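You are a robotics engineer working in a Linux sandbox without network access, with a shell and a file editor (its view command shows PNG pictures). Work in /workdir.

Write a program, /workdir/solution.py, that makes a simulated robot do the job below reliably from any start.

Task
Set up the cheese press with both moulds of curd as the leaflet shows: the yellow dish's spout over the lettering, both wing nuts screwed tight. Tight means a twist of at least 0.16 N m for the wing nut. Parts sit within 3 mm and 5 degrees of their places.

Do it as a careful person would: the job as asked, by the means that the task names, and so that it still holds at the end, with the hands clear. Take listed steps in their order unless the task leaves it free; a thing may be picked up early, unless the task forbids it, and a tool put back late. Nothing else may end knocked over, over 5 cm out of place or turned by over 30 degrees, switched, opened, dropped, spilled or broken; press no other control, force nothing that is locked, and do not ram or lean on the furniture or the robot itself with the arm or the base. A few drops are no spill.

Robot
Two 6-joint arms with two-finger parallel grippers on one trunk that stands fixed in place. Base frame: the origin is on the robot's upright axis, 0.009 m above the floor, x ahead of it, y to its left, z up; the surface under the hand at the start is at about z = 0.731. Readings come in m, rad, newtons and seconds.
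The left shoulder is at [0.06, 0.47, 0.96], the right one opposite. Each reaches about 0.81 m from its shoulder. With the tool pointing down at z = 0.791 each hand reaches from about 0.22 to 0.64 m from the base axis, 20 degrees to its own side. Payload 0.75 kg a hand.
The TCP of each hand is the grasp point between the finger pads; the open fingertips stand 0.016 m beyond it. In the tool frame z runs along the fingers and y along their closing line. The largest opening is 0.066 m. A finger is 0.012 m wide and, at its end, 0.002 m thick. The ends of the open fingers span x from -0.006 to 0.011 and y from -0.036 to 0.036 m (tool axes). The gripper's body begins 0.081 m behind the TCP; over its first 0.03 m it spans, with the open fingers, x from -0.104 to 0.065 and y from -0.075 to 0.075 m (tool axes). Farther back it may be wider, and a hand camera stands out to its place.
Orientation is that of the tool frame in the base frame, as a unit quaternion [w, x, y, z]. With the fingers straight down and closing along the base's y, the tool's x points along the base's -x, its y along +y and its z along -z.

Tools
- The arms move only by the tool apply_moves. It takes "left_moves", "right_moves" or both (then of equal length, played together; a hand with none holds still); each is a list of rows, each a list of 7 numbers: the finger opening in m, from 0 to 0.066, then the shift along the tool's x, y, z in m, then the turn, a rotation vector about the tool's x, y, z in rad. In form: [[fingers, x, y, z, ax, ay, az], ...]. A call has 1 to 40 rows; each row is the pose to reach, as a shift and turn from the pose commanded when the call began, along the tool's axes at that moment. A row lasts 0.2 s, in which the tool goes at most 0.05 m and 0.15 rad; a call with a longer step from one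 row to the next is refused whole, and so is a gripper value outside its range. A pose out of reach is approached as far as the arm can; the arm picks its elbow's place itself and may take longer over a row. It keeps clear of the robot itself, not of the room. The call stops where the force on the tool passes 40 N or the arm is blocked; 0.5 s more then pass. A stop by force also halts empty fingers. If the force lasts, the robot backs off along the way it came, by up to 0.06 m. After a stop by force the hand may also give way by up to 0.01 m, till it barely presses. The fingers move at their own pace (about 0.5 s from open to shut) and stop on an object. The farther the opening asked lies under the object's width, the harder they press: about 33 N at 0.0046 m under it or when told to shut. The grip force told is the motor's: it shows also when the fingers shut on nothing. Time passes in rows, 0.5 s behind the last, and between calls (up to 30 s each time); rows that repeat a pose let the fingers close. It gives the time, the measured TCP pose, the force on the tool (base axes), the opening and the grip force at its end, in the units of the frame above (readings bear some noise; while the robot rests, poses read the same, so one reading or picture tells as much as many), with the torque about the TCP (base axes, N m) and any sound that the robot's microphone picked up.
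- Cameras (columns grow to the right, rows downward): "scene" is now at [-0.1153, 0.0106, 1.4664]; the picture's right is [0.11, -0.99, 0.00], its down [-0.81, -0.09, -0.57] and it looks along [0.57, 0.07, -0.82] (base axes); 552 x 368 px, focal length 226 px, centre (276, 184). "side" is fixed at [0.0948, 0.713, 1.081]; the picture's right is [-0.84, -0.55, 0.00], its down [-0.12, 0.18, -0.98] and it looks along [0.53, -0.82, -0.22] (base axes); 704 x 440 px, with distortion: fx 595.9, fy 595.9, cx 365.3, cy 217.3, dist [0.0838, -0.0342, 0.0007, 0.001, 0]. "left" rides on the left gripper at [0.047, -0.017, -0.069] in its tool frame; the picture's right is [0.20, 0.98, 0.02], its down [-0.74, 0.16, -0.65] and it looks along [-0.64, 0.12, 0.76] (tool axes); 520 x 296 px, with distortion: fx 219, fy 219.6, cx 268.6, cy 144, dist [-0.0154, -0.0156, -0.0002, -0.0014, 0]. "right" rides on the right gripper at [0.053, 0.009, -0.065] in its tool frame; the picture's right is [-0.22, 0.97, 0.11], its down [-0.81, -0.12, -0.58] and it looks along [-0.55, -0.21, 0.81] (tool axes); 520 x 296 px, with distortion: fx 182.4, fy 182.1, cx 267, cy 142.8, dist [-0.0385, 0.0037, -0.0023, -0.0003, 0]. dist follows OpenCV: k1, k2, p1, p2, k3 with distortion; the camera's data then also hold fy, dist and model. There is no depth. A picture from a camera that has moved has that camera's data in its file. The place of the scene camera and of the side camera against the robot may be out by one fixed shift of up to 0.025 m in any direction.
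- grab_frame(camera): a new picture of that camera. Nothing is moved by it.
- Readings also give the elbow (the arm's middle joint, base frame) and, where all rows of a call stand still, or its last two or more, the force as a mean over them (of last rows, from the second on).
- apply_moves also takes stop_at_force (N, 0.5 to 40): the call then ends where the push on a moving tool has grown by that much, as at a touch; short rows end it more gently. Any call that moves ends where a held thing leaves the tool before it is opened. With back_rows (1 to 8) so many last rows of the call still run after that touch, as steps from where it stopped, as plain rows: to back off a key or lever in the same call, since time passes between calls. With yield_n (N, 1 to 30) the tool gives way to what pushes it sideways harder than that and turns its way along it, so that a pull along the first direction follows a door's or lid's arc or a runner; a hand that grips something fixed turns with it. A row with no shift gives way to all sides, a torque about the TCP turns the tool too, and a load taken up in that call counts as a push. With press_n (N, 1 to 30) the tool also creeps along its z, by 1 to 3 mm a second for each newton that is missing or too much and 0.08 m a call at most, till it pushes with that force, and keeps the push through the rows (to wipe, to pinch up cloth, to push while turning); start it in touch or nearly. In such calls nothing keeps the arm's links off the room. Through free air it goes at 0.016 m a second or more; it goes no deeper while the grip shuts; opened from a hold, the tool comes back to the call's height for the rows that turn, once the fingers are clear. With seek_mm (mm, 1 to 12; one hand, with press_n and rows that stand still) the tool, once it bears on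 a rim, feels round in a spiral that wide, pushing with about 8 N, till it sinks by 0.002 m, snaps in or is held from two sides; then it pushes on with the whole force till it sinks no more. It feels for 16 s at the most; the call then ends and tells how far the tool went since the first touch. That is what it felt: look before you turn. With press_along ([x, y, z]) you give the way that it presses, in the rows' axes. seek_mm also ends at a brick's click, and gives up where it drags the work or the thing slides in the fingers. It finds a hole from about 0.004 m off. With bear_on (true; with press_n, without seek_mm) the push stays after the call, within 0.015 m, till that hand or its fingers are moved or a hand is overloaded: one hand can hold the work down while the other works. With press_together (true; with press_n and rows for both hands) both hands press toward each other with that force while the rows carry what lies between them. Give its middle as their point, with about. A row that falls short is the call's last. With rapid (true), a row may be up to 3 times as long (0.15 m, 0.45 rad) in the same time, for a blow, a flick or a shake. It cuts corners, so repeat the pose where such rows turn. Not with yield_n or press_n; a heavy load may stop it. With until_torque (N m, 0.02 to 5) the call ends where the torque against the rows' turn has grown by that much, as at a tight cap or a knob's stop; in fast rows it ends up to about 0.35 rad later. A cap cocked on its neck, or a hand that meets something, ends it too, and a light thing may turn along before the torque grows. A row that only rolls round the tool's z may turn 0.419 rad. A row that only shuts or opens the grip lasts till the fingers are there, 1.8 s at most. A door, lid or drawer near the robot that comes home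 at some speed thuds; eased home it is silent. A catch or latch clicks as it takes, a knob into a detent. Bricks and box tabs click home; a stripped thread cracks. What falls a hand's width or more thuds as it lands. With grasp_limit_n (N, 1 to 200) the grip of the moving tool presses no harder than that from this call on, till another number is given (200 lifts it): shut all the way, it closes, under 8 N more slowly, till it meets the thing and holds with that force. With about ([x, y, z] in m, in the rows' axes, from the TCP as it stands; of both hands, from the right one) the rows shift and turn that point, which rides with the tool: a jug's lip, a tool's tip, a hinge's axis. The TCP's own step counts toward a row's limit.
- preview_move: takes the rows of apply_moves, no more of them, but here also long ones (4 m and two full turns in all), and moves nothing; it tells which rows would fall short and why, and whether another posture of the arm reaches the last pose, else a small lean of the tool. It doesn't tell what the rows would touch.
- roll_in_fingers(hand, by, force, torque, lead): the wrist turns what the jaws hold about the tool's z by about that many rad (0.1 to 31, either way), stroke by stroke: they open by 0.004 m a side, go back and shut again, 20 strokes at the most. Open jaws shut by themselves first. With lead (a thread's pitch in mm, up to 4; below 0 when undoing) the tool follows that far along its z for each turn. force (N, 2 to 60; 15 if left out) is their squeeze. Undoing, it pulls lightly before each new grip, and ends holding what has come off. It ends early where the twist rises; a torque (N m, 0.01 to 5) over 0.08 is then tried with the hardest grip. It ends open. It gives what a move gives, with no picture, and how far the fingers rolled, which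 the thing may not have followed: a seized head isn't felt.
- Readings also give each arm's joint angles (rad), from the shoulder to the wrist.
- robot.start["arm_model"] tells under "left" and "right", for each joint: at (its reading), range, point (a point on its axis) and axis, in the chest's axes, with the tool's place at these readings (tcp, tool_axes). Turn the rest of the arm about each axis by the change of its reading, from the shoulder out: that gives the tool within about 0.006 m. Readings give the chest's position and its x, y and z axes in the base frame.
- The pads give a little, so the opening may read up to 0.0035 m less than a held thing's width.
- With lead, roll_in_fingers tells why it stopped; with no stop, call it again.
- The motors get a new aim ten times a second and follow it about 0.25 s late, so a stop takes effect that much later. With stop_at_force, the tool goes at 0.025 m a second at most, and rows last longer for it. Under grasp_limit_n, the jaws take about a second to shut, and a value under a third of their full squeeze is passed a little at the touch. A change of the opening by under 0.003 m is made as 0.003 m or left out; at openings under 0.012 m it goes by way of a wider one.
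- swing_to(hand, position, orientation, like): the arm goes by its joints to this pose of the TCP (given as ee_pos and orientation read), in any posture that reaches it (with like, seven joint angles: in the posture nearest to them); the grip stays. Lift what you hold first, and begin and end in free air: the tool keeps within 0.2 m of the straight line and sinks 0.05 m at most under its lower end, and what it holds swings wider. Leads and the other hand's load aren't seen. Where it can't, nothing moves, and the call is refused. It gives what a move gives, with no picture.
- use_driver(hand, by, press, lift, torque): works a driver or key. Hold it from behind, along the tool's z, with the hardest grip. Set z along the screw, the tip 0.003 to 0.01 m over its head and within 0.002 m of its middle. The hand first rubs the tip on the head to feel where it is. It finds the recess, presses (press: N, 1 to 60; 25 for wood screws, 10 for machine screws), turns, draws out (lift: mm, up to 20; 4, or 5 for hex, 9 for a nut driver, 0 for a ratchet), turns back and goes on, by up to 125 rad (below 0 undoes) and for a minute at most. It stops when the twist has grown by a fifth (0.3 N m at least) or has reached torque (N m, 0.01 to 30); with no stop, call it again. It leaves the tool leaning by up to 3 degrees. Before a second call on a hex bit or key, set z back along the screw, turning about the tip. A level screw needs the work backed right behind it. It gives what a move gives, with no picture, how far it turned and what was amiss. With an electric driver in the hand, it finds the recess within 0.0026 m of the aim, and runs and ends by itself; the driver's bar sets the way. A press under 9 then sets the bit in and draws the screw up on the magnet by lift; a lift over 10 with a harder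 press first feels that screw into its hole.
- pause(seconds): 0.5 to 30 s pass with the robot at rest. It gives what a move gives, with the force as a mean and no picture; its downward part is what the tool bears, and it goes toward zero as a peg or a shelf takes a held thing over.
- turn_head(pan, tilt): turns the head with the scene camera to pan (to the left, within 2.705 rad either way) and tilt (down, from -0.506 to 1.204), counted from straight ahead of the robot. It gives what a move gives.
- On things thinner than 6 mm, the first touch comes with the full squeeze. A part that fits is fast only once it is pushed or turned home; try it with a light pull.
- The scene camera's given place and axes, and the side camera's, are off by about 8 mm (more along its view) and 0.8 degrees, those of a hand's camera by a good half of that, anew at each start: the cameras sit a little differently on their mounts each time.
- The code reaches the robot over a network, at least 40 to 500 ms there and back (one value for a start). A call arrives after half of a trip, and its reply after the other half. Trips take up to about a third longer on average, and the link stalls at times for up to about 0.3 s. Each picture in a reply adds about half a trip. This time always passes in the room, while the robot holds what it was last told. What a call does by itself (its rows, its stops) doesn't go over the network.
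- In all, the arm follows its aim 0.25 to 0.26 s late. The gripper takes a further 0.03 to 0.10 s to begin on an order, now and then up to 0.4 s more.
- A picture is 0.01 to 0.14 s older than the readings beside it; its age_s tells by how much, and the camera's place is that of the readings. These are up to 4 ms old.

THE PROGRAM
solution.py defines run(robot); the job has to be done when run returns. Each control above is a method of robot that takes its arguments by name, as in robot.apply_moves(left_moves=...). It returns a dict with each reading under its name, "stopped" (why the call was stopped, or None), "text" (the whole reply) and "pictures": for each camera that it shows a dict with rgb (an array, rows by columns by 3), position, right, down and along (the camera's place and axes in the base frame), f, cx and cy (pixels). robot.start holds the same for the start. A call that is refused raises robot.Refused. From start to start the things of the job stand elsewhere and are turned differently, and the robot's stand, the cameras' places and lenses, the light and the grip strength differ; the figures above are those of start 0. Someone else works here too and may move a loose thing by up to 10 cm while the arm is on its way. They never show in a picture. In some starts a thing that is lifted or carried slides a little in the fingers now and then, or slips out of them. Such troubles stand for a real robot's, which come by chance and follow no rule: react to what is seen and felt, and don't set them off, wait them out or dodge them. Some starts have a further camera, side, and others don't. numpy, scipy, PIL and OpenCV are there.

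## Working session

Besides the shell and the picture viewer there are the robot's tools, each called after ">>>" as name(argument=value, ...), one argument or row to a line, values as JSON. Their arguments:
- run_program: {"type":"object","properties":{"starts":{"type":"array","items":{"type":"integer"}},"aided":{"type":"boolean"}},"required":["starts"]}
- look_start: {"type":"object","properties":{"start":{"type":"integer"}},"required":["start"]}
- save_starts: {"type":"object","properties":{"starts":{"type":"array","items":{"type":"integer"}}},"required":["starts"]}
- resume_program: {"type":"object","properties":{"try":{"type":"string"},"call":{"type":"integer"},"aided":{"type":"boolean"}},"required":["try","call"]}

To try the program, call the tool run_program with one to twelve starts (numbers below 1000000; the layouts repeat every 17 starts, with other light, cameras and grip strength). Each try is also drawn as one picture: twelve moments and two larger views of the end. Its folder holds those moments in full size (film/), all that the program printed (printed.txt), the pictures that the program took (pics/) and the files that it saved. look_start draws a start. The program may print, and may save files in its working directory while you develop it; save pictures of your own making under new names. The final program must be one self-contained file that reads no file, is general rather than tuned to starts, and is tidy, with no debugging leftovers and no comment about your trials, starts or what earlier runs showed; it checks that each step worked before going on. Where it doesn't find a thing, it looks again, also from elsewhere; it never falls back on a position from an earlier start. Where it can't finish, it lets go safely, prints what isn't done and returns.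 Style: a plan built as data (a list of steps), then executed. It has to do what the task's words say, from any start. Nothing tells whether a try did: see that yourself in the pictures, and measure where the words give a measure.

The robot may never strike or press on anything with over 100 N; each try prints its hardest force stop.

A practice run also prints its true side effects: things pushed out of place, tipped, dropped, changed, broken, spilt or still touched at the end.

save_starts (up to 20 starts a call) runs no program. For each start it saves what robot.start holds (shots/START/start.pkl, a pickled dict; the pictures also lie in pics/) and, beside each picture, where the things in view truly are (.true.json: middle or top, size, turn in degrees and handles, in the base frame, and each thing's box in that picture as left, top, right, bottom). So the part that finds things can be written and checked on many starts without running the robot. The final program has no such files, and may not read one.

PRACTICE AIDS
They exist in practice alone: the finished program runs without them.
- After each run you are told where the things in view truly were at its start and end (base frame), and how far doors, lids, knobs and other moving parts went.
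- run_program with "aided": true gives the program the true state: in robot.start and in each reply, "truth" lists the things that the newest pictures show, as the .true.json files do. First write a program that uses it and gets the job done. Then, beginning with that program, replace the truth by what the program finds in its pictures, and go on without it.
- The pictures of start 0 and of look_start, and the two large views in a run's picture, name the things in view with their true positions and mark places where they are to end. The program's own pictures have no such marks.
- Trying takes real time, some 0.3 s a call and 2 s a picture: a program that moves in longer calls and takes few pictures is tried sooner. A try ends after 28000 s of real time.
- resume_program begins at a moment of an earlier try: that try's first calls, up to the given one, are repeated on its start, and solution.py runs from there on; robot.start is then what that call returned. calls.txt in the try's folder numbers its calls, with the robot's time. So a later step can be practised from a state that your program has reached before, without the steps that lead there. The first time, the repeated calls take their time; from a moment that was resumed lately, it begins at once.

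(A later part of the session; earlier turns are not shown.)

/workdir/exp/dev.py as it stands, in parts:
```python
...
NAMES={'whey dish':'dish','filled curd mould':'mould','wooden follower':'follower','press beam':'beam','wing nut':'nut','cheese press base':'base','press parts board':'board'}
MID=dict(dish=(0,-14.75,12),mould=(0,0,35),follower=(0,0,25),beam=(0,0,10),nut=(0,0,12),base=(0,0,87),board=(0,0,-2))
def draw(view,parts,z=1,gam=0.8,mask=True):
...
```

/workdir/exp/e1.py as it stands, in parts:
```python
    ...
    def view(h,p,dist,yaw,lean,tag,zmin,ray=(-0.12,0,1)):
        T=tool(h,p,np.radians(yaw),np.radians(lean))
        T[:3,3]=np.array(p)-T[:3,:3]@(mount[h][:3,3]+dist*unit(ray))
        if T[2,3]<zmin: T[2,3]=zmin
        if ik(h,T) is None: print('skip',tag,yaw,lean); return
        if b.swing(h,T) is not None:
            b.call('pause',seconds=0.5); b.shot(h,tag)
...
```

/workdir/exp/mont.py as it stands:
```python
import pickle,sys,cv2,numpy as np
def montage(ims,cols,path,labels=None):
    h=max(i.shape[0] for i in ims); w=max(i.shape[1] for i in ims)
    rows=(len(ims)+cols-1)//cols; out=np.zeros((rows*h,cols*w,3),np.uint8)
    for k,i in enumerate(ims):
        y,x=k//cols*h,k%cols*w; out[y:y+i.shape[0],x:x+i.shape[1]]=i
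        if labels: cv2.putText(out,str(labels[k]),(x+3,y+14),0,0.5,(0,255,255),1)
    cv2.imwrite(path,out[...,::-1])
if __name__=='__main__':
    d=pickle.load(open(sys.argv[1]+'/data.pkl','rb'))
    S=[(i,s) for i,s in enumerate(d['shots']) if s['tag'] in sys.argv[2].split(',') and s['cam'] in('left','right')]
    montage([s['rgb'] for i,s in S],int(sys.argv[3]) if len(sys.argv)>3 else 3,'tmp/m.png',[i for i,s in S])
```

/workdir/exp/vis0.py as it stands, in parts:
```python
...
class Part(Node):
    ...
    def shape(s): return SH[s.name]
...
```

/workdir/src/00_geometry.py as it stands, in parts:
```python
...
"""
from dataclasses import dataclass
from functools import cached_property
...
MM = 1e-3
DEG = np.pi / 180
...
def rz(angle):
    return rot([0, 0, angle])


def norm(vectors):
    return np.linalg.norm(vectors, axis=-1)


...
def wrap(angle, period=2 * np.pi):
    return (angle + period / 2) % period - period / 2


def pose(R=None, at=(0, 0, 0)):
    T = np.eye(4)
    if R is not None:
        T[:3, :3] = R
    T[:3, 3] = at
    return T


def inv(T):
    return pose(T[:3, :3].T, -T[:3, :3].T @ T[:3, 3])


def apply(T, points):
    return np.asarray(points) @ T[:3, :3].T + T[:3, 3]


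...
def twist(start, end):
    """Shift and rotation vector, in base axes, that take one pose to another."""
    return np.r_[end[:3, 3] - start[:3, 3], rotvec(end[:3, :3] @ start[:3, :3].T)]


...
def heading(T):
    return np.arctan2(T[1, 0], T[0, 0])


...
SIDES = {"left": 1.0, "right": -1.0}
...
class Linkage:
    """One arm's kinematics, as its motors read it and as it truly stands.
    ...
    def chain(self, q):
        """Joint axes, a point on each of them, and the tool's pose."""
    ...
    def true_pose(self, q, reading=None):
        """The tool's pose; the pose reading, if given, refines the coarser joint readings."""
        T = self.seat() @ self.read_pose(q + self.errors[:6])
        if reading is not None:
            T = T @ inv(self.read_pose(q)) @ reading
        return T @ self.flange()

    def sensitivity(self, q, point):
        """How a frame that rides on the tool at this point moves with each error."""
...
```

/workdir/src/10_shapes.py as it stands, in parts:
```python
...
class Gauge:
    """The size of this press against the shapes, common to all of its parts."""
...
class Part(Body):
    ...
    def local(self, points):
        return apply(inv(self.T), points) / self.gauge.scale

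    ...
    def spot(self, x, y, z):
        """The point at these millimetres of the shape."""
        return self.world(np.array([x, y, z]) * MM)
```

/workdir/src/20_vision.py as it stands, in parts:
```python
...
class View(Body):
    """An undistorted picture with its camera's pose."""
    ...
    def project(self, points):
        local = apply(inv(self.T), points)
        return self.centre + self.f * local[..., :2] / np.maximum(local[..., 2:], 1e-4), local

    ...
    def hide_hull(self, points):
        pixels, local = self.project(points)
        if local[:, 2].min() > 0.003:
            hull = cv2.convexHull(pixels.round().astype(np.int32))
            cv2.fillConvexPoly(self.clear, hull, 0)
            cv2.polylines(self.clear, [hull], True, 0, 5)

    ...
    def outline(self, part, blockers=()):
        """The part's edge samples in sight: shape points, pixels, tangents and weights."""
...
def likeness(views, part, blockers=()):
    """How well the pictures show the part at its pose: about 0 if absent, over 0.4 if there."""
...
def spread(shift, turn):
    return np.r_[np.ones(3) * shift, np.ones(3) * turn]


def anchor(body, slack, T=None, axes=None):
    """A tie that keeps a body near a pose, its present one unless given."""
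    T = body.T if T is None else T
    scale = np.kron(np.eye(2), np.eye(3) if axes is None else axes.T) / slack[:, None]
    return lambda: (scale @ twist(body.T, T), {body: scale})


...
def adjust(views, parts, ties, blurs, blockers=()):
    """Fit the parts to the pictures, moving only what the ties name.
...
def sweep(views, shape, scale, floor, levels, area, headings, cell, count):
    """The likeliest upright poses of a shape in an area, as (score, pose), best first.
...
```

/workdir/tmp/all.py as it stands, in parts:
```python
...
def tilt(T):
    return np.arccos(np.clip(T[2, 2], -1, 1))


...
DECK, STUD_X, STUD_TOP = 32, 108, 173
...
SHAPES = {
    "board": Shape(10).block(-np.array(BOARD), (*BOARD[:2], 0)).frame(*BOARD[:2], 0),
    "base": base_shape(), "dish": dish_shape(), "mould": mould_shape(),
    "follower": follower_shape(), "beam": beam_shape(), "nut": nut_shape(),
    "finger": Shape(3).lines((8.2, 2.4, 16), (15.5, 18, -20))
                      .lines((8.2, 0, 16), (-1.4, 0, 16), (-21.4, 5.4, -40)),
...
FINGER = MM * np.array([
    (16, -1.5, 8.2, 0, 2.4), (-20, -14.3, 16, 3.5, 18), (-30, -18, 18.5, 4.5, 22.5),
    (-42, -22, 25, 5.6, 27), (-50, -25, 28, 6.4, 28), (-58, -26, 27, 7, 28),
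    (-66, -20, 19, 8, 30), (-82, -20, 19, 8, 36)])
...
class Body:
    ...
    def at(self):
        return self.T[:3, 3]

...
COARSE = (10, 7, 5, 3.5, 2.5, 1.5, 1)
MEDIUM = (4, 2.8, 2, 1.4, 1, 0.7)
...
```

```bash
cd /workdir && cat > src/30_scene.py <<'E'
# --------------------------------------------------------------------- scene

def finger_slabs(width):
    """The corners of each piece of both fingers, in tool axes."""
    return [np.array([(x, side * (width / 2 + y), z) for z, *xs, inner, outer in pair
                      for x in xs for y in (inner, outer)])
            for side in (-1, 1) for pair in zip(FINGER, FINGER[1:])]


# Balls that enclose the gripper, in tool axes: x, y, z, radius.
GRIPPER_BALLS = MM * np.array([
    (0, 0, -105, 40), (0, 50, -100, 36), (0, -50, -100, 36), (-65, 0, -122, 48),
    (62, 0, -95, 34), (0, 0, -160, 45)])


@dataclass
class Stance:
    """One arm's readings at one moment."""

    linkage: Linkage
    q: np.ndarray
    reading: np.ndarray
    width: float

    @property
    def T(self):
        return self.linkage.true_pose(self.q, self.reading)

    def balls(self):
        """Balls that enclose the arm without its fingers: x, y, z, radius."""
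        shoulder, _, elbow, wrist, *_ = self.linkage.chain(self.q + self.linkage.errors[:6])[1]
        links = np.r_[np.linspace(shoulder, elbow, 7), np.linspace(elbow, wrist, 7)]
        return np.r_[np.c_[links, np.full(len(links), 0.045)],
                     np.c_[apply(self.T, GRIPPER_BALLS[:, :3]), GRIPPER_BALLS[:, 3]]]


class HandView(View):
    """A picture from a hand's camera, whose pose follows from the arm's."""

    def __init__(self, picture, stance):
        super().__init__(picture)
        self.stance = stance
        self.told_mount = inv(stance.reading) @ self.T

    def expected(self):
        return self.stance.T @ self.stance.linkage.mount

    def tie(self):
        scale = np.diag(1 / spread(0.6 * MM, 0.15 * DEG))
        linkage, expected = self.stance.linkage, self.expected()
        return scale @ twist(self.T, expected), {
            self: scale, linkage: -scale @ linkage.sensitivity(self.stance.q, expected[:3, 3])}


def camera_mount(views):
    """Where a hand's camera sits against its fingers, which stand still in its pictures."""
    mean = copy(views[0])
    mean.T, mean.image = mean.told_mount, np.mean([view.image for view in views], 0)
    fingers = [Part("finger", pose(np.diag([1, side, 1]), (0, side * mean.stance.width / 2, 0)),
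                    Gauge(1)) for side in (-1, 1)]
    slack = spread(np.array([2.5, 2.5, 4]) * MM, 0.005)
    adjust([mean], fingers, [anchor(mean, slack)], (14, 10, *COARSE, 0.7, 0.7))
    return mean.T


def linkage_tie(linkage):
    scale = np.diag(1 / linkage.SPREAD)
    return lambda: (-scale @ linkage.errors, {linkage: scale})


def gauge_tie(gauge):
    return lambda: (np.array([0.97 - gauge.scale]) / 0.03, {gauge: np.array([[1 / 0.03]])})


def rest_tie(part, support, height=0.0, slack=(0.1 * MM, 0.001)):
    """A tie that stands a part upright on a support, at a height in the support's shape."""
    def tie():
        scale = np.diag(1 / spread(*slack))[2:5]
        lean = np.cross(part.T[:3, 2], support.T[:3, 2])
        gap = (height * MM - support.local(part.at)[2]) * part.gauge.scale
        return scale @ np.r_[0, 0, gap, lean], {part: scale, support: -scale}
    return tie
E
sed -i 's/^from dataclasses import dataclass/from copy import copy\nfrom dataclasses import dataclass/' src/00_geometry.py
cat >> exp/dev.py <<'E'
def stance_of(r,h,link):
    w,x,y,z=r[h+'_orientation']
    return Stance(link,np.delete(r[h+'_joint angles'],2)*link.signs,pose(Rotation.from_quat([x,y,z,w]).as_matrix(),r[h+'_ee_pos']),r[h+'_grip_width'])
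def truth_parts(T):
    """T: list of truth dicts (may repeat) -> Parts"""
    out=[];seen=[]
    b=[t for t in T if t['name']=='press parts board']; g=Gauge(b[0]['size'][0]/.9 if b else .96)
    for t in T:
        if t['name'] not in NAMES: continue
        k=NAMES[t['name']]; c=np.array(t['centre'])
        if any(k==a and norm(c-d)<.01 for a,d in seen): continue
        seen.append((k,c)); R=rz(t['yaw']*DEG); p=Part(k,pose(R,c-R@np.array(MID[k])*MM*g.scale),g); p.t=t; out.append(p)
    return out
E
cat > exp/s1.py <<'E'
from dev import *
def load(s,run='005'):
    S=pickle.load(open(f'/workdir/runs/{run}_start{s}/data.pkl','rb'))['shots']
    L={h:Linkage(h) for h in SIDES}; sv=View(S[0]); V=[HandView(x,stance_of(x['r'],x['cam'],L[x['cam']])) for x in S[1:]]
    for h in SIDES:
        W=[v for v in V if v.stance.linkage is L[h]]; L[h].mount=camera_mount(W)
        for v in W:
            v.T=v.expected()
            for sl in finger_slabs(v.stance.width): v.hide_hull(apply(v.stance.T,sl))
    return S,L,sv,V,truth_parts([t for x in S for t in x['truth']])
def find_board(sv):
    best=[]
    for sc,T in sweep([sv],SHAPES['board'],.965,.75,[0],[(.4,.72),(-.35,.35)],np.arange(-110,-69,2)*DEG,.006,6):
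        g=Gauge(.965); board=Part('board',T,g)
        adjust([sv],[board],[anchor(board,np.array([.03,.03,.01,.01,.01,.1])),gauge_tie(g)],MEDIUM)
        sc2,T2=sweep([sv],SHAPES['base'],g.scale,board.at[2],[0,DECK],[(board.at[0]-.1,board.at[0]+.1),(board.at[1]-.2,board.at[1]+.2)],heading(board.T)+np.arange(-10,11,2)*DEG,.004,1)[0]
        base=Part('base',T2,g); adjust([sv],[base],[anchor(base,np.array([.02,.02,.002,.01,.01,.1]))],MEDIUM)
        best.append((likeness([sv],board,[base])+likeness([sv],base),board,base))
    return max(best,key=lambda b:b[0])
def calibrate(sv,V,L,board,base):
    g=board.gauge
    board.T=pose(rz(heading(board.T)),board.at); base.T=pose(rz(heading(base.T)),base.at)
    ties=[anchor(sv,spread(.012,.015)),anchor(board,np.array([.1,.1,.03,1e-4,1e-4,.3])),anchor(base,spread(.1,.3)),rest_tie(base,board),gauge_tie(g)]+[linkage_tie(l) for l in L.values()]+[v.tie for v in V]
    fix=[anchor(board,spread(.003,.005)),anchor(base,spread(.003,.005)),anchor(sv,spread(.001,.001))]
    adjust(V,[board,base],ties+fix,(16,12,10,8,6,5,4),[base])
    adjust([sv]+V,[board,base],ties,(4,3,2.5,2,1.5,1,1),[base])
    return ties
if __name__=='__main__':
  for s in(0,1,2,4,5,9,10,15,16):
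    t0=time.time(); S,L,sv,V,tp=load(s); t1=time.time()
    sc,board,base=find_board(sv); tb={p.kind:p for p in tp}
    e=lambda p:np.r_[(p.at-tb[p.kind].at)*1e3,wrap(heading(p.T)-heading(tb[p.kind].T),np.pi)/DEG]
    print(s,round(sc,2),e(board),e(base),round(board.gauge.scale/tp[0].gauge.scale,3)); t2=time.time()
    calibrate(sv,V,L,board,base)
    print('   ',e(board),e(base),round(board.gauge.scale/tp[0].gauge.scale,3),np.array([likeness([v],base) for v in V]),np.diff([t0,t1,t2,time.time()]))
    montage([draw(v,[board,base]) for v in V[:15]]+[draw(sv,[board,base])[:296,:520]],4,f'/workdir/tmp/s{s}.png')
E
cd exp && python s1.py
```

```text
0 1.41 [-10.5   -8.35   6.09  -0.41] [-8.2  -6.94  5.72 -0.44] 0.989
    [-7.38 -6.43  1.67 -1.  ] [-6.25 -7.34  1.76 -1.01] 1.0 [0.   0.   0.77 0.72 0.73 0.8  0.84 0.   0.82 0.7  0.73 0.85 0.78 0.77 0.8  0.78] [0.17 0.56 1.18]
1 1.43 [  2.04 -16.89   9.05  -0.04] [  3.48 -15.12   8.64   0.19] 1.006
    [3.15 4.05 4.73 0.32] [3.65 4.08 4.68 0.27] 0.997 [0.   0.   0.69 0.71 0.75 0.81 0.73 0.   0.87 0.81 0.65 0.71 0.74 0.76 0.66 0.81] [0.21 0.56 1.23]
2 1.4 [ 5.48 -2.54  1.88  0.33] [ 6.79 -1.82  1.83  0.61] 1.012
    [5.98 4.65 2.63 0.73] [6.94 3.94 3.09 0.69] 0.999 [0.   0.   0.   0.69 0.74 0.76 0.76 0.   0.81 0.66 0.62 0.7  0.7  0.72 0.67 0.61] [0.13 0.51 1.17]
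4 1.38 [ 6.44  0.69 -2.31 -0.93] [ 4.91 -0.3  -2.67 -0.92] 1.022
    [-0.63  2.38  1.96  0.3 ] [-0.25  1.82  2.11  0.28] 1.0 [0.   0.   0.67 0.74 0.77 0.76 0.76 0.   0.82 0.84 0.63 0.79 0.75 0.76 0.78 0.69] [0.14 0.53 1.24]
5 1.37 [13.58  2.81 -9.77 -0.  ] [14.02  2.78 -9.64 -0.34] 1.029
    [ 0.55 -4.03  2.81 -0.08] [ 1.57 -3.8   3.47 -0.13] 0.998 [0.   0.   0.69 0.65 0.74 0.76 0.65 0.   0.73 0.69 0.67 0.73 0.78 0.75 0.73 0.84] [0.16 0.54 1.23]
9 1.38 [14.53  4.85  8.21  0.38] [16.15  4.46  8.45  0.37] 1.002
    [-1.91 -1.1   0.52  0.26] [-0.95 -1.02  1.23  0.25] 0.998 [0.   0.   0.66 0.72 0.79 0.83 0.69 0.   0.87 0.   0.58 0.71 0.8  0.74 0.66 0.  ] [0.14 0.52 1.13]
10 1.32 [15.9  11.4   0.45 -0.6 ] [15.1  10.81  1.25 -0.94] 1.04
    [ 0.48  3.51  3.96 -0.46] [ 1.22  2.89  4.51 -0.42] 0.996 [0.   0.74 0.75 0.75 0.8  0.8  0.74 0.   0.   0.   0.66 0.68 0.64 0.73 0.63 0.  ] [0.16 0.55 1.13]
15 1.48 [14.73  1.23  8.23 -0.71] [15.54 -0.02  7.98 -0.57] 1.002
    [-6.29 -0.74  0.91 -0.02] [-5.32 -1.51  0.53 -0.  ] 0.999 [0.81 0.08 0.68 0.7  0.75 0.75 0.67 0.   0.42 0.   0.61 0.73 0.77 0.74 0.74 0.  ] [0.16 0.53 1.21]
16 1.45 [ 17.39 -11.77   4.93  -0.05] [ 19.39 -10.61   5.72   0.09] 1.01
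    [ 2.78 -3.33  2.88 -0.17] [ 3.43 -3.56  3.52 -0.25] 0.998 [0.   0.76 0.76 0.74 0.71 0.78 0.73 0.   0.83 0.65 0.59 0.66 0.77 0.71 0.59 0.75] [0.16 0.51 1.22]
```

View /workdir/tmp/s15.png

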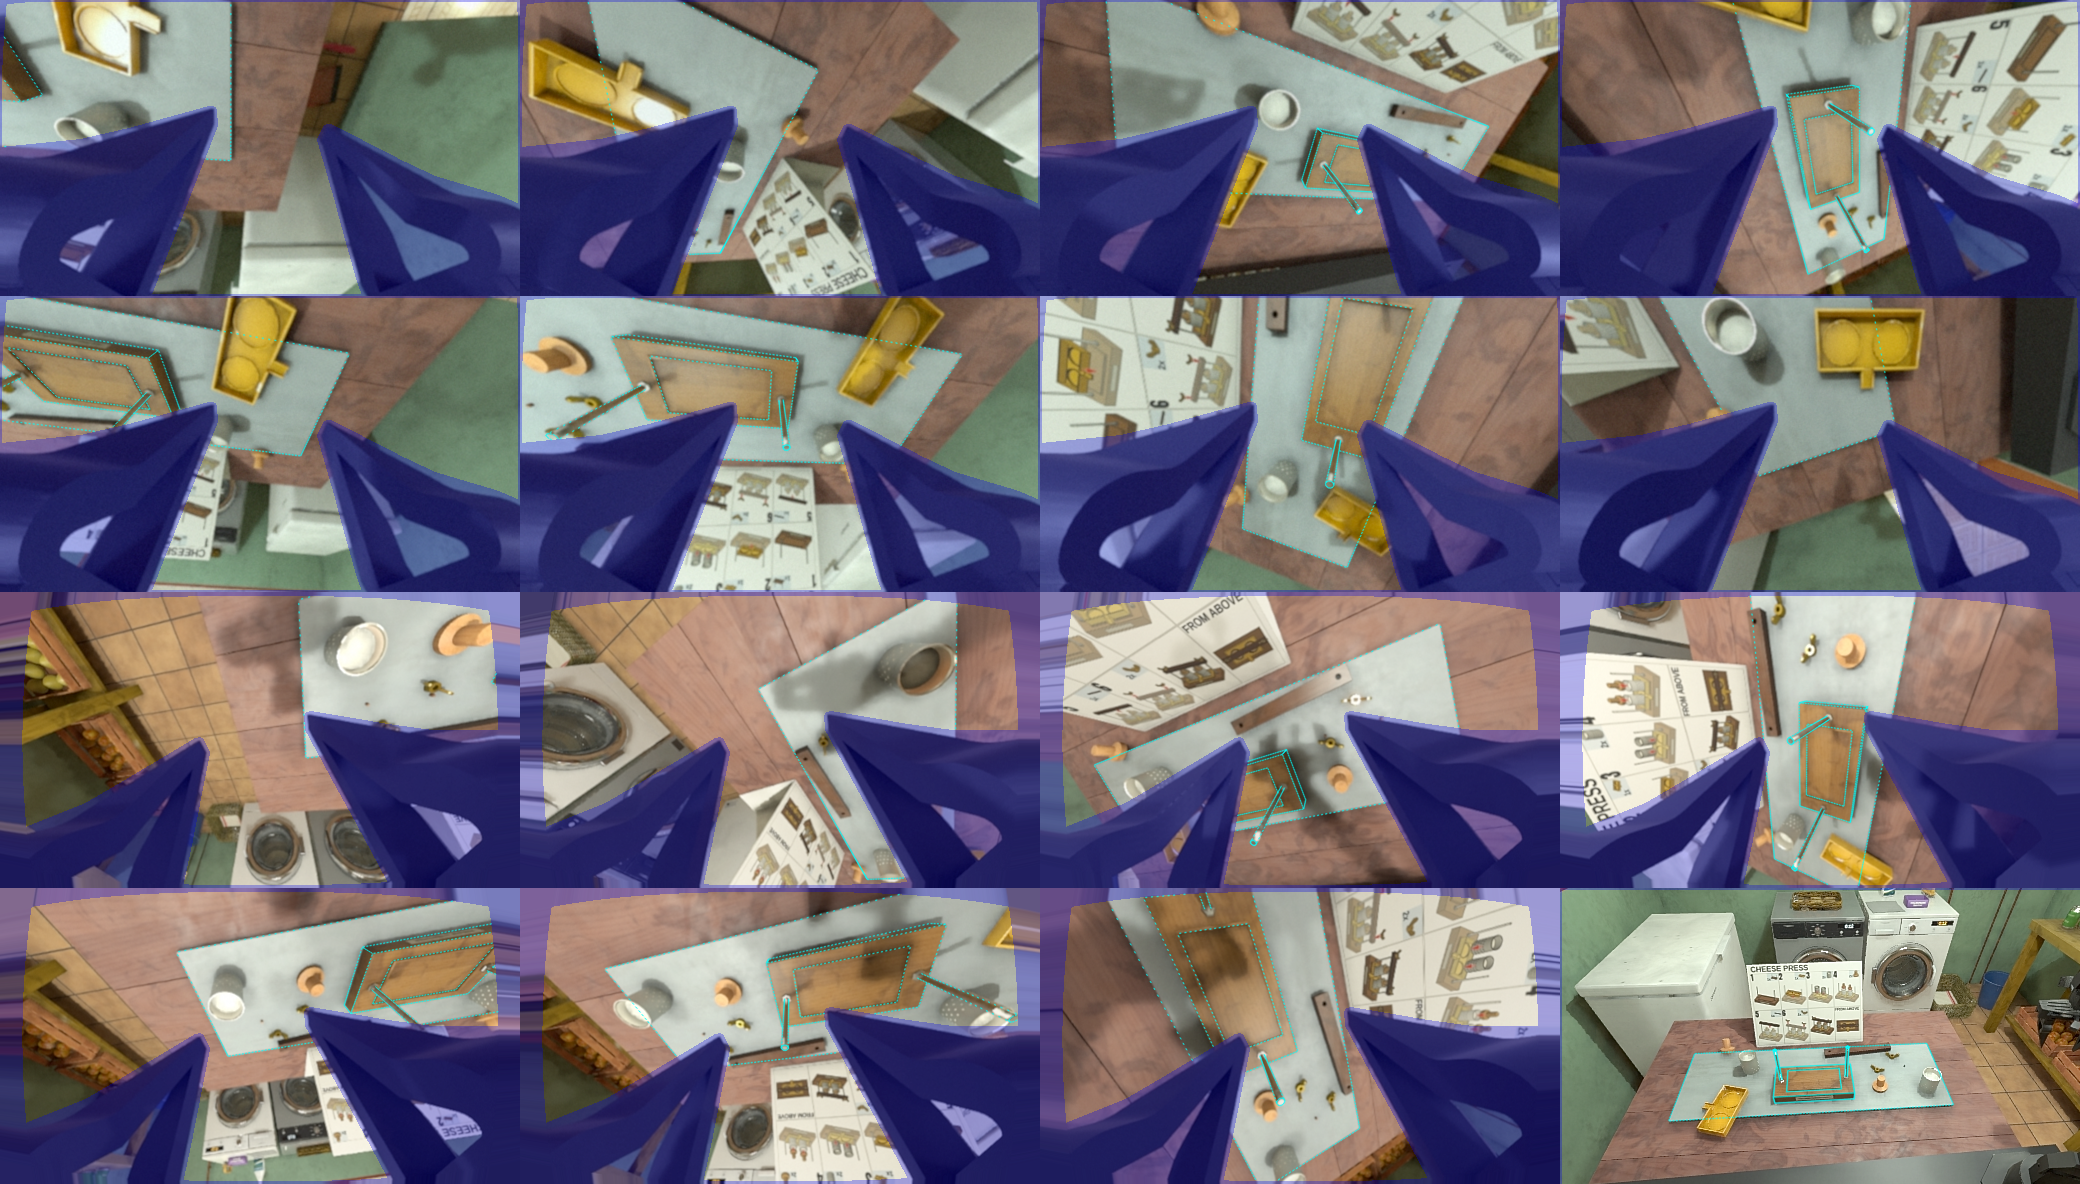

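```bash
cd /workdir && cat > exp/s2.py <<'E'
from s1 import *
SEARCH={ # levels, heading period, step, cell
 'dish':([4,23],360,5,.003),'beam':([0,BEAM_TOP],180,2,.003),'mould':([CURD_TOP,MOULD_TOP],1,1,.003),'follower':([11.7,FOLLOWER_TOP],1,1,.002),'nut':([4,HUB_TOP,21],180,15,.002)}
def search(views,kind,board,known,area,count):
    lv,per,st,cell=SEARCH[kind]; g=board.gauge; out=[]
    for sc,T in sweep(views,SHAPES[kind],g.scale,board.at[2],lv,area,np.arange(0,per,st)*DEG,cell,count):
        p=Part(kind,T,g); W=[v for v in views if len(v.outline(p)[0])>8]
        if not W: continue
        adjust(W,[p],[anchor(p,np.array([.02,.02,.008,.2,.2,.3]))],MEDIUM,known)
        out.append((likeness(W,p,known),sc,p))
    return sorted(out,key=lambda c:-c[0])
if __name__=='__main__':
  for s in(0,1,2,4,5,9,10,15,16):
    S,L,sv,V,tp=load(s); sc,board,base=find_board(sv); calibrate(sv,V,L,board,base)
    tb=[p for p in tp if p.kind=='base'][0]; C=base.T@inv(tb.T)
    area=[(board.at[0]-.25,board.at[0]+.22),(board.at[1]-.55,board.at[1]+.55)]
    print('start',s)
    for kind in SEARCH:
        t0=time.time(); R=search([sv]+V,kind,board,[base],area,6); T=[p for p in tp if p.kind==kind]
        def err(p): return min((round(1e3*norm(p.spot(*MID[kind])-apply(C,t.t['centre']))),t.t['tilt']) for t in T)
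        print('  ',kind,round(time.time()-t0,1),' '.join(f'[{a:.2f} {b:.2f} e{err(p)[0]} t{tilt(p.T)/DEG:.0f}/{err(p)[1]}]' for a,b,p in R))
E
cd exp && python s2.py
```

```text
start 0
   dish 2.3 [0.76 0.59 e2 t7/7] [0.71 0.31 e27 t7/7] [0.71 0.40 e27 t7/7] [0.71 0.41 e27 t7/7] [0.71 0.35 e27 t7/7] [0.71 0.31 e27 t7/7]
   beam 2.5 [0.85 0.55 e2 t0/0] [0.55 0.53 e254 t25/0] [0.54 0.51 e258 t23/0] [0.52 0.51 e249 t27/0] [0.51 0.49 e273 t24/0] [0.49 0.49 e240 t27/0]
   mould 0.8 [0.67 0.47 e2 t0/0] [0.66 0.18 e1 t1/0] [0.66 0.42 e3 t0/0] [0.27 0.20 e287 t6/0] [0.25 0.16 e274 t6/0] [0.18 0.17 e78 t14/0]
   follower 1.4 [0.79 0.57 e1 t0/0] [0.66 0.46 e3 t1/0] [0.25 0.16 e364 t11/0] [0.23 0.17 e289 t4/0] [0.22 0.19 e291 t13/0] [0.19 0.17 e140 t1/0]
   nut 2.4 [0.32 0.46 e201 t8/0] [0.31 0.49 e467 t6/0] [0.30 0.47 e145 t8/0] [0.30 0.47 e474 t1/0] [0.30 0.46 e214 t7/0] [0.29 0.49 e457 t5/0]
start 1
   dish 2.6 [0.75 0.29 e2 t1/0] [0.75 0.63 e2 t1/0] [0.71 0.40 e29 t1/0] [0.71 0.42 e29 t1/0] [0.71 0.40 e29 t1/0] [0.28 0.29 e68 t1/0]
   beam 2.6 [0.88 0.52 e2 t0/0] [0.88 0.60 e2 t0/0] [0.88 0.51 e2 t0/0] [0.47 0.50 e87 t42/0] [0.46 0.49 e91 t43/0] [0.45 0.50 e86 t44/0]
   mould 0.8 [0.71 0.40 e1 t1/0] [0.70 0.46 e2 t0/0] [0.70 0.17 e1 t1/0] [0.20 0.20 e64 t15/0] [0.18 0.17 e439 t5/0] [0.17 0.16 e332 t16/0]
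   follower 1.4 [0.70 0.25 e0 t19/21] [0.60 0.17 e1 t19/20] [0.31 0.16 e194 t4/21] [0.29 0.16 e188 t18/21] [0.29 0.18 e217 t9/20] [0.24 0.16 e190 t18/21]
   nut 2.4 [0.38 0.47 e416 t8/0] [0.35 0.47 e438 t13/0] [0.34 0.47 e407 t8/0] [0.34 0.46 e426 t5/0] [0.32 0.47 e514 t8/0] [0.26 0.47 e471 t10/0]
start 2
   dish 2.6 [0.74 0.62 e3 t1/0] [0.74 0.42 e3 t1/0] [0.69 0.37 e30 t1/0] [0.30 0.33 e371 t4/0] [0.30 0.36 e374 t5/0] [0.29 0.33 e379 t5/0]
   beam 2.4 [0.77 0.53 e2 t5/0] [0.49 0.52 e252 t16/0] [0.49 0.49 e183 t13/0] [0.48 0.52 e248 t16/0] [0.48 0.50 e256 t16/0] [0.48 0.53 e250 t16/0]
   mould 0.8 [0.67 0.34 e4 t22/22] [0.65 0.17 e2 t0/0] [0.65 0.46 e2 t0/0] [0.24 0.21 e136 t15/22] [0.24 0.18 e383 t9/22] [0.22 0.17 e399 t5/22]
   follower 1.3 [0.80 0.56 e2 t0/0] [0.70 0.48 e3 t0/0] [0.28 0.18 e237 t2/0] [0.24 0.20 e143 t8/0] [0.17 0.16 e290 t3/0] [0.14 0.16 e131 t11/0]
   nut 2.5 [0.37 0.47 e534 t9/0] [0.36 0.46 e613 t10/0] [0.31 0.46 e607 t8/0] [0.29 0.45 e662 t3/0] [0.28 0.48 e534 t4/0] [0.27 0.48 e593 t4/0]
start 4
   dish 2.5 [0.76 0.63 e2 t0/0] [0.71 0.40 e29 t0/0] [0.71 0.37 e29 t0/0] [0.71 0.42 e29 t0/0] [0.27 0.29 e331 t3/0] [0.22 0.29 e352 t7/0]
   beam 2.5 [0.83 0.50 e2 t2/0] [0.83 0.49 e2 t2/0] [0.83 0.58 e2 t2/0] [0.63 0.47 e21 t2/0] [0.46 0.47 e232 t4/0] [0.45 0.46 e232 t4/0]
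   mould 0.8 [0.66 0.37 e1 t14/14] [0.66 0.17 e1 t14/14] [0.63 0.22 e1 t0/0] [0.63 0.39 e1 t0/0] [0.15 0.16 e328 t13/0] [0.14 0.16 e387 t8/14]
   follower 1.3 [0.73 0.50 e1 t1/0] [0.71 0.49 e2 t1/0] [0.30 0.17 e149 t5/0] [0.26 0.18 e199 t6/0] [0.17 0.15 e569 t23/0] [0.15 0.17 e380 t15/0]
   nut 2.5 [0.34 0.49 e542 t8/0] [0.31 0.50 e558 t10/0] [0.30 0.48 e554 t9/0] [0.29 0.51 e561 t7/0] [0.27 0.50 e565 t8/0] [0.27 0.50 e491 t5/0]
start 5
   dish 2.6 [0.73 0.63 e1 t0/0] [0.73 0.32 e1 t0/0] [0.73 0.40 e1 t0/0] [0.70 0.39 e27 t0/0] [0.37 0.30 e385 t4/0] [0.33 0.30 e312 t3/0]
   beam 2.4 [0.86 0.52 e1 t0/0] [0.86 0.55 e1 t0/0] [0.86 0.61 e1 t0/0] [0.55 0.51 e213 t21/0] [0.53 0.51 e34 t44/0] [0.53 0.52 e215 t21/0]
   mould 0.9 [0.67 0.43 e2 t1/0] [0.61 0.38 e1 t0/0] [0.21 0.17 e310 t6/0] [0.20 0.18 e304 t3/0] [0.19 0.17 e326 t14/0] [0.15 0.15 e164 t3/0]
   follower 1.4 [0.74 0.51 e2 t0/0] [0.64 0.48 e1 t0/0] [0.29 0.15 e189 t6/0] [0.25 0.15 e234 t16/0] [0.23 0.15 e217 t3/0] [0.19 0.15 e251 t13/0]
   nut 2.5 [0.35 0.48 e454 t5/0] [0.35 0.47 e470 t7/0] [0.34 0.46 e477 t8/0] [0.33 0.45 e211 t4/0] [0.32 0.47 e564 t12/0] [0.25 0.49 e436 t2/0]
start 9
   dish 2.5 [0.75 0.39 e2 t7/7] [0.75 0.59 e2 t7/7] [0.70 0.37 e28 t7/7] [0.28 0.34 e394 t3/7] [0.28 0.34 e376 t3/7] [0.25 0.34 e345 t4/7]
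   beam 2.4 [0.77 0.53 e2 t2/0] [0.58 0.53 e251 t23/0] [0.57 0.51 e254 t23/0] [0.56 0.54 e251 t23/0] [0.56 0.49 e251 t23/0] [0.51 0.49 e258 t20/0]
   mould 0.9 [0.68 0.17 e2 t0/0] [0.68 0.46 e2 t0/0] [0.64 0.45 e1 t1/0] [0.23 0.18 e443 t3/0] [0.16 0.16 e142 t1/0] [0.16 0.16 e348 t16/0]
   follower 1.4 [0.81 0.58 e3 t1/0] [0.79 0.57 e2 t0/0] [0.30 0.18 e443 t12/0] [0.25 0.17 e385 t5/0] [0.21 0.18 e479 t6/0] [0.13 0.17 e418 t11/0]
   nut 2.4 [0.37 0.46 e501 t7/0] [0.36 0.44 e168 t5/0] [0.35 0.44 e142 t4/0] [0.34 0.47 e508 t3/0] [0.33 0.44 e196 t6/0] [0.30 0.45 e494 t10/0]
start 10
   dish 2.3 [0.76 0.36 e3 t0/0] [0.76 0.28 e3 t0/0] [0.76 0.56 e3 t0/0] [0.76 0.34 e3 t0/0] [0.72 0.38 e30 t0/0] [0.33 0.27 e79 t5/0]
   beam 2.4 [0.85 0.55 e2 t1/0] [0.85 0.48 e2 t1/0] [0.56 0.52 e214 t22/0] [0.56 0.53 e216 t15/0] [0.55 0.49 e215 t21/0] [0.46 0.49 e213 t16/0]
   mould 0.8 [0.67 0.25 e3 t23/23] [0.66 0.39 e2 t23/23] [0.66 0.18 e1 t0/0] [0.66 0.45 e1 t1/0] [0.18 0.18 e449 t15/0] [0.10 0.16 e458 t10/0]
   follower 1.4 [0.74 0.51 e2 t1/0] [0.68 0.44 e3 t2/0] [0.22 0.15 e194 t7/0] [0.21 0.22 e497 t10/0] [0.21 0.14 e179 t9/0] [0.12 0.17 e648 t8/0]
   nut 2.3 [0.36 0.44 e495 t4/0] [0.33 0.41 e432 t4/0] [0.32 0.44 e437 t9/0] [0.30 0.41 e221 t12/0] [0.29 0.47 e450 t10/0] [0.27 0.41 e114 t12/0]
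start 15
   dish 2.4 [0.75 0.61 e2 t1/0] [0.75 0.41 e2 t1/0] [0.75 0.33 e2 t1/0] [0.74 0.36 e3 t2/0] [0.70 0.40 e29 t1/0] [0.38 0.30 e494 t11/0]
   beam 2.4 [0.81 0.58 e2 t2/0] [0.60 0.53 e170 t30/0] [0.56 0.53 e208 t31/0] [0.56 0.53 e306 t18/0] [0.51 0.53 e270 t41/0] [0.50 0.53 e249 t38/0]
   mould 0.9 [0.69 0.47 e1 t0/0] [0.69 0.16 e1 t0/0] [0.69 0.24 e1 t0/0] [0.64 0.17 e3 t0/0] [0.64 0.45 e3 t0/0] [0.21 0.16 e275 t21/0]
   follower 1.4 [0.82 0.60 e1 t0/0] [0.28 0.15 e257 t13/25] [0.24 0.14 e237 t18/0] [0.23 0.15 e182 t6/25] [0.22 0.18 e331 t2/25] [0.22 0.23 e152 t4/25]
   nut 2.4 [0.41 0.48 e495 t5/0] [0.40 0.50 e482 t2/0] [0.35 0.49 e503 t7/0] [0.32 0.47 e492 t6/0] [0.29 0.51 e474 t2/0] [0.27 0.50 e464 t4/0]
start 16
   dish 2.5 [0.71 0.34 e28 t1/0] [0.71 0.43 e28 t0/0] [0.71 0.64 e28 t0/0] [0.71 0.32 e28 t1/0] [0.71 0.50 e28 t0/0] [0.40 0.33 e21 t3/0]
   beam 2.5 [0.83 0.51 e0 t0/0] [0.83 0.48 e0 t0/0] [0.83 0.57 e0 t0/0] [0.52 0.47 e232 t10/0] [0.51 0.47 e242 t14/0] [0.51 0.48 e234 t15/0]
   mould 0.9 [0.66 0.18 e1 t17/17] [0.65 0.37 e1 t17/17] [0.62 0.42 e1 t15/15] [0.62 0.17 e1 t15/15] [0.21 0.15 e368 t3/17] [0.18 0.15 e526 t2/17]
   follower 1.4 [0.72 0.49 e0 t1/0] [0.70 0.49 e1 t0/0] [0.26 0.16 e137 t8/0] [0.24 0.16 e200 t6/0] [0.23 0.16 e148 t4/0] [0.15 0.16 e523 t6/0]
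   nut 2.4 [0.38 0.47 e469 t5/0] [0.35 0.48 e500 t1/0] [0.34 0.47 e536 t10/0] [0.33 0.47 e518 t9/0] [0.31 0.47 e433 t1/0] [0.28 0.47 e573 t7/0]
```

```bash
cd /workdir && cat > exp/s3.py <<'E'
from s2 import *
ims=[]
for s in(0,1,2,4,5,9,10,15,16):
    S,L,sv,V,tp=load(s); sc,board,base=find_board(sv); calibrate(sv,V,L,board,base)
    pickle.dump((L,sv,V,[(p.kind,p.T,p.t) for p in tp],board.T,base.T,board.gauge.scale),open(f'/workdir/tmp/cal{s}.pkl','wb'))
    tb=[p for p in tp if p.kind=='base'][0]; C=base.T@inv(tb.T)
    for t in tp:
        if t.kind!='nut': continue
        p=Part('nut',C@t.T,board.gauge); a=p.at
        r=sweep([sv]+V,SHAPES['nut'],board.gauge.scale,board.at[2],[4,HUB_TOP,21],[(a[0]-.01,a[0]+.01),(a[1]-.01,a[1]+.01)],np.arange(0,180,15)*DEG,.002,1)[0]
        p.T=r[1]; adjust(V,[p],[anchor(p,np.array([.01,.01,.002,.05,.05,.3]))],FINE)
        print(s,round(r[0],2),round(likeness(V,p),2),(p.at-a)*1e3,wrap(heading(p.T)-heading(t.T),np.pi)/DEG)
        if s in(0,5,16):
            W=[v for v in V if len(v.outline(p)[0])>40][:6]
            for v in (W*6)[:6]:
                u=v.project(p.spot(0,0,10))[0]; ims.append(cv2.resize(cv2.getRectSubPix(v.image.astype(np.uint8),(44,44),tuple(u)),None,fx=4,fy=4,interpolation=cv2.INTER_CUBIC))
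montage(ims,6,'/workdir/tmp/m.png')
E
cd exp && python s3.py; cd ..; python - <<'E'
import json,glob
for s in range(17):
    T={}
    for f in glob.glob(f'/workdir/shots/{s}/pics/*.true.json'):
        for t in json.load(open(f))['things']:
            if t['name']=='wing nut': T[str(t.get('centre'))]=(t.get('tilt'),t.get('size'))
    print(s,T)
E
```

```text
0 0.29 0.54 [0.81 0.49 0.13] -1.002940941892782
0 0.24 0.62 [ 1.74 -0.05 -0.14] -0.9286509844132235
1 0.3 0.62 [-0.37  0.3  -0.87] -0.6075521660641666
1 0.26 0.56 [-0.12  0.72 -1.15] 0.41600734473292955
2 0.3 0.57 [-2.28  0.18 -1.44] 0.4050753203694785
2 0.21 0.38 [-3.79  0.09  0.72] -0.125240729682295
4 0.28 0.54 [ 1.4   0.06 -1.35] 0.2821725150576216
4 0.31 0.62 [ 1.74 -1.26 -0.69] 0.30382372500480237
5 0.29 0.53 [-0.05  0.49 -1.05] 0.6424658959029552
5 0.27 0.57 [-0.9   0.04 -0.54] -0.6758619909886312
9 0.26 0.48 [-1.55 -1.07 -0.71] -0.8002348154544355
9 0.25 0.52 [-3.66 -0.86  0.29] -0.006653321470871422
10 0.24 0.64 [0.36 1.99 0.06] -0.6278321069428576
10 0.23 0.49 [2.97 1.94 0.48] -0.8118950012119567
15 0.26 0.57 [-0.25  0.35 -0.21] 0.028473437574648
15 0.22 0.5 [-0.26  0.56  0.19] -0.5190409789480919
16 0.24 0.53 [-0.13 -0.41 -1.  ] 0.15090185579741147
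16 0.25 0.45 [-0.09 -0.61  0.08] -1.186542713295269
0 {'[0.58, -0.372, 0.754]': (0, [0.05, 0.02, 0.023]), '[0.632, -0.436, 0.754]': (0, [0.05, 0.02, 0.023])}
1 {'[0.528, -0.309, 0.757]': (0, [0.051, 0.021, 0.024]), '[0.653, -0.374, 0.757]': (0, [0.051, 0.021, 0.024])}
2 {'[0.499, -0.43, 0.758]': (0, [0.049, 0.02, 0.023]), '[0.578, -0.618, 0.758]': (0, [0.049, 0.02, 0.023])}
3 {'[0.649, -0.158, 0.765]': (0, [0.049, 0.02, 0.023]), '[0.636, -0.303, 0.765]': (0, [0.049, 0.02, 0.023])}
4 {'[0.61, -0.361, 0.762]': (0, [0.049, 0.02, 0.022]), '[0.546, -0.512, 0.762]': (0, [0.049, 0.02, 0.022])}
5 {'[0.568, -0.282, 0.772]': (0, [0.049, 0.02, 0.023]), '[0.557, -0.341, 0.772]': (0, [0.049, 0.02, 0.023])}
6 {'[0.61, -0.302, 0.763]': (0, [0.049, 0.02, 0.023]), '[0.544, -0.374, 0.763]': (0, [0.049, 0.02, 0.023])}
7 {'[0.563, -0.142, 0.77]': (0, [0.05, 0.02, 0.023]), '[0.626, -0.231, 0.77]': (0, [0.05, 0.02, 0.023])}
8 {'[0.608, -0.298, 0.773]': (0, [0.052, 0.021, 0.024]), '[0.601, -0.49, 0.773]': (0, [0.052, 0.021, 0.024])}
9 {'[0.639, -0.267, 0.756]': (0, [0.051, 0.02, 0.023]), '[0.629, -0.463, 0.756]': (0, [0.051, 0.02, 0.023])}
10 {'[0.637, -0.128, 0.764]': (0, [0.05, 0.02, 0.023]), '[0.583, -0.352, 0.764]': (0, [0.05, 0.02, 0.023])}
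11 {'[0.567, -0.326, 0.756]': (0, [0.049, 0.02, 0.023]), '[0.499, -0.493, 0.756]': (0, [0.049, 0.02, 0.023])}
12 {'[0.64, -0.245, 0.755]': (0, [0.052, 0.021, 0.024]), '[0.509, -0.4, 0.755]': (0, [0.052, 0.021, 0.024])}
13 {'[0.533, -0.321, 0.766]': (0, [0.052, 0.021, 0.024]), '[0.597, -0.509, 0.766]': (0, [0.052, 0.021, 0.024])}
14 {'[0.634, -0.33, 0.754]': (0, [0.052, 0.021, 0.024]), '[0.56, -0.529, 0.754]': (0, [0.052, 0.021, 0.024])}
15 {'[0.547, -0.224, 0.758]': (0, [0.052, 0.021, 0.024]), '[0.611, -0.293, 0.758]': (0, [0.052, 0.021, 0.024])}
16 {'[0.521, -0.256, 0.757]': (0, [0.051, 0.02, 0.023]), '[0.539, -0.351, 0.757]': (0, [0.051, 0.02, 0.023])}
```

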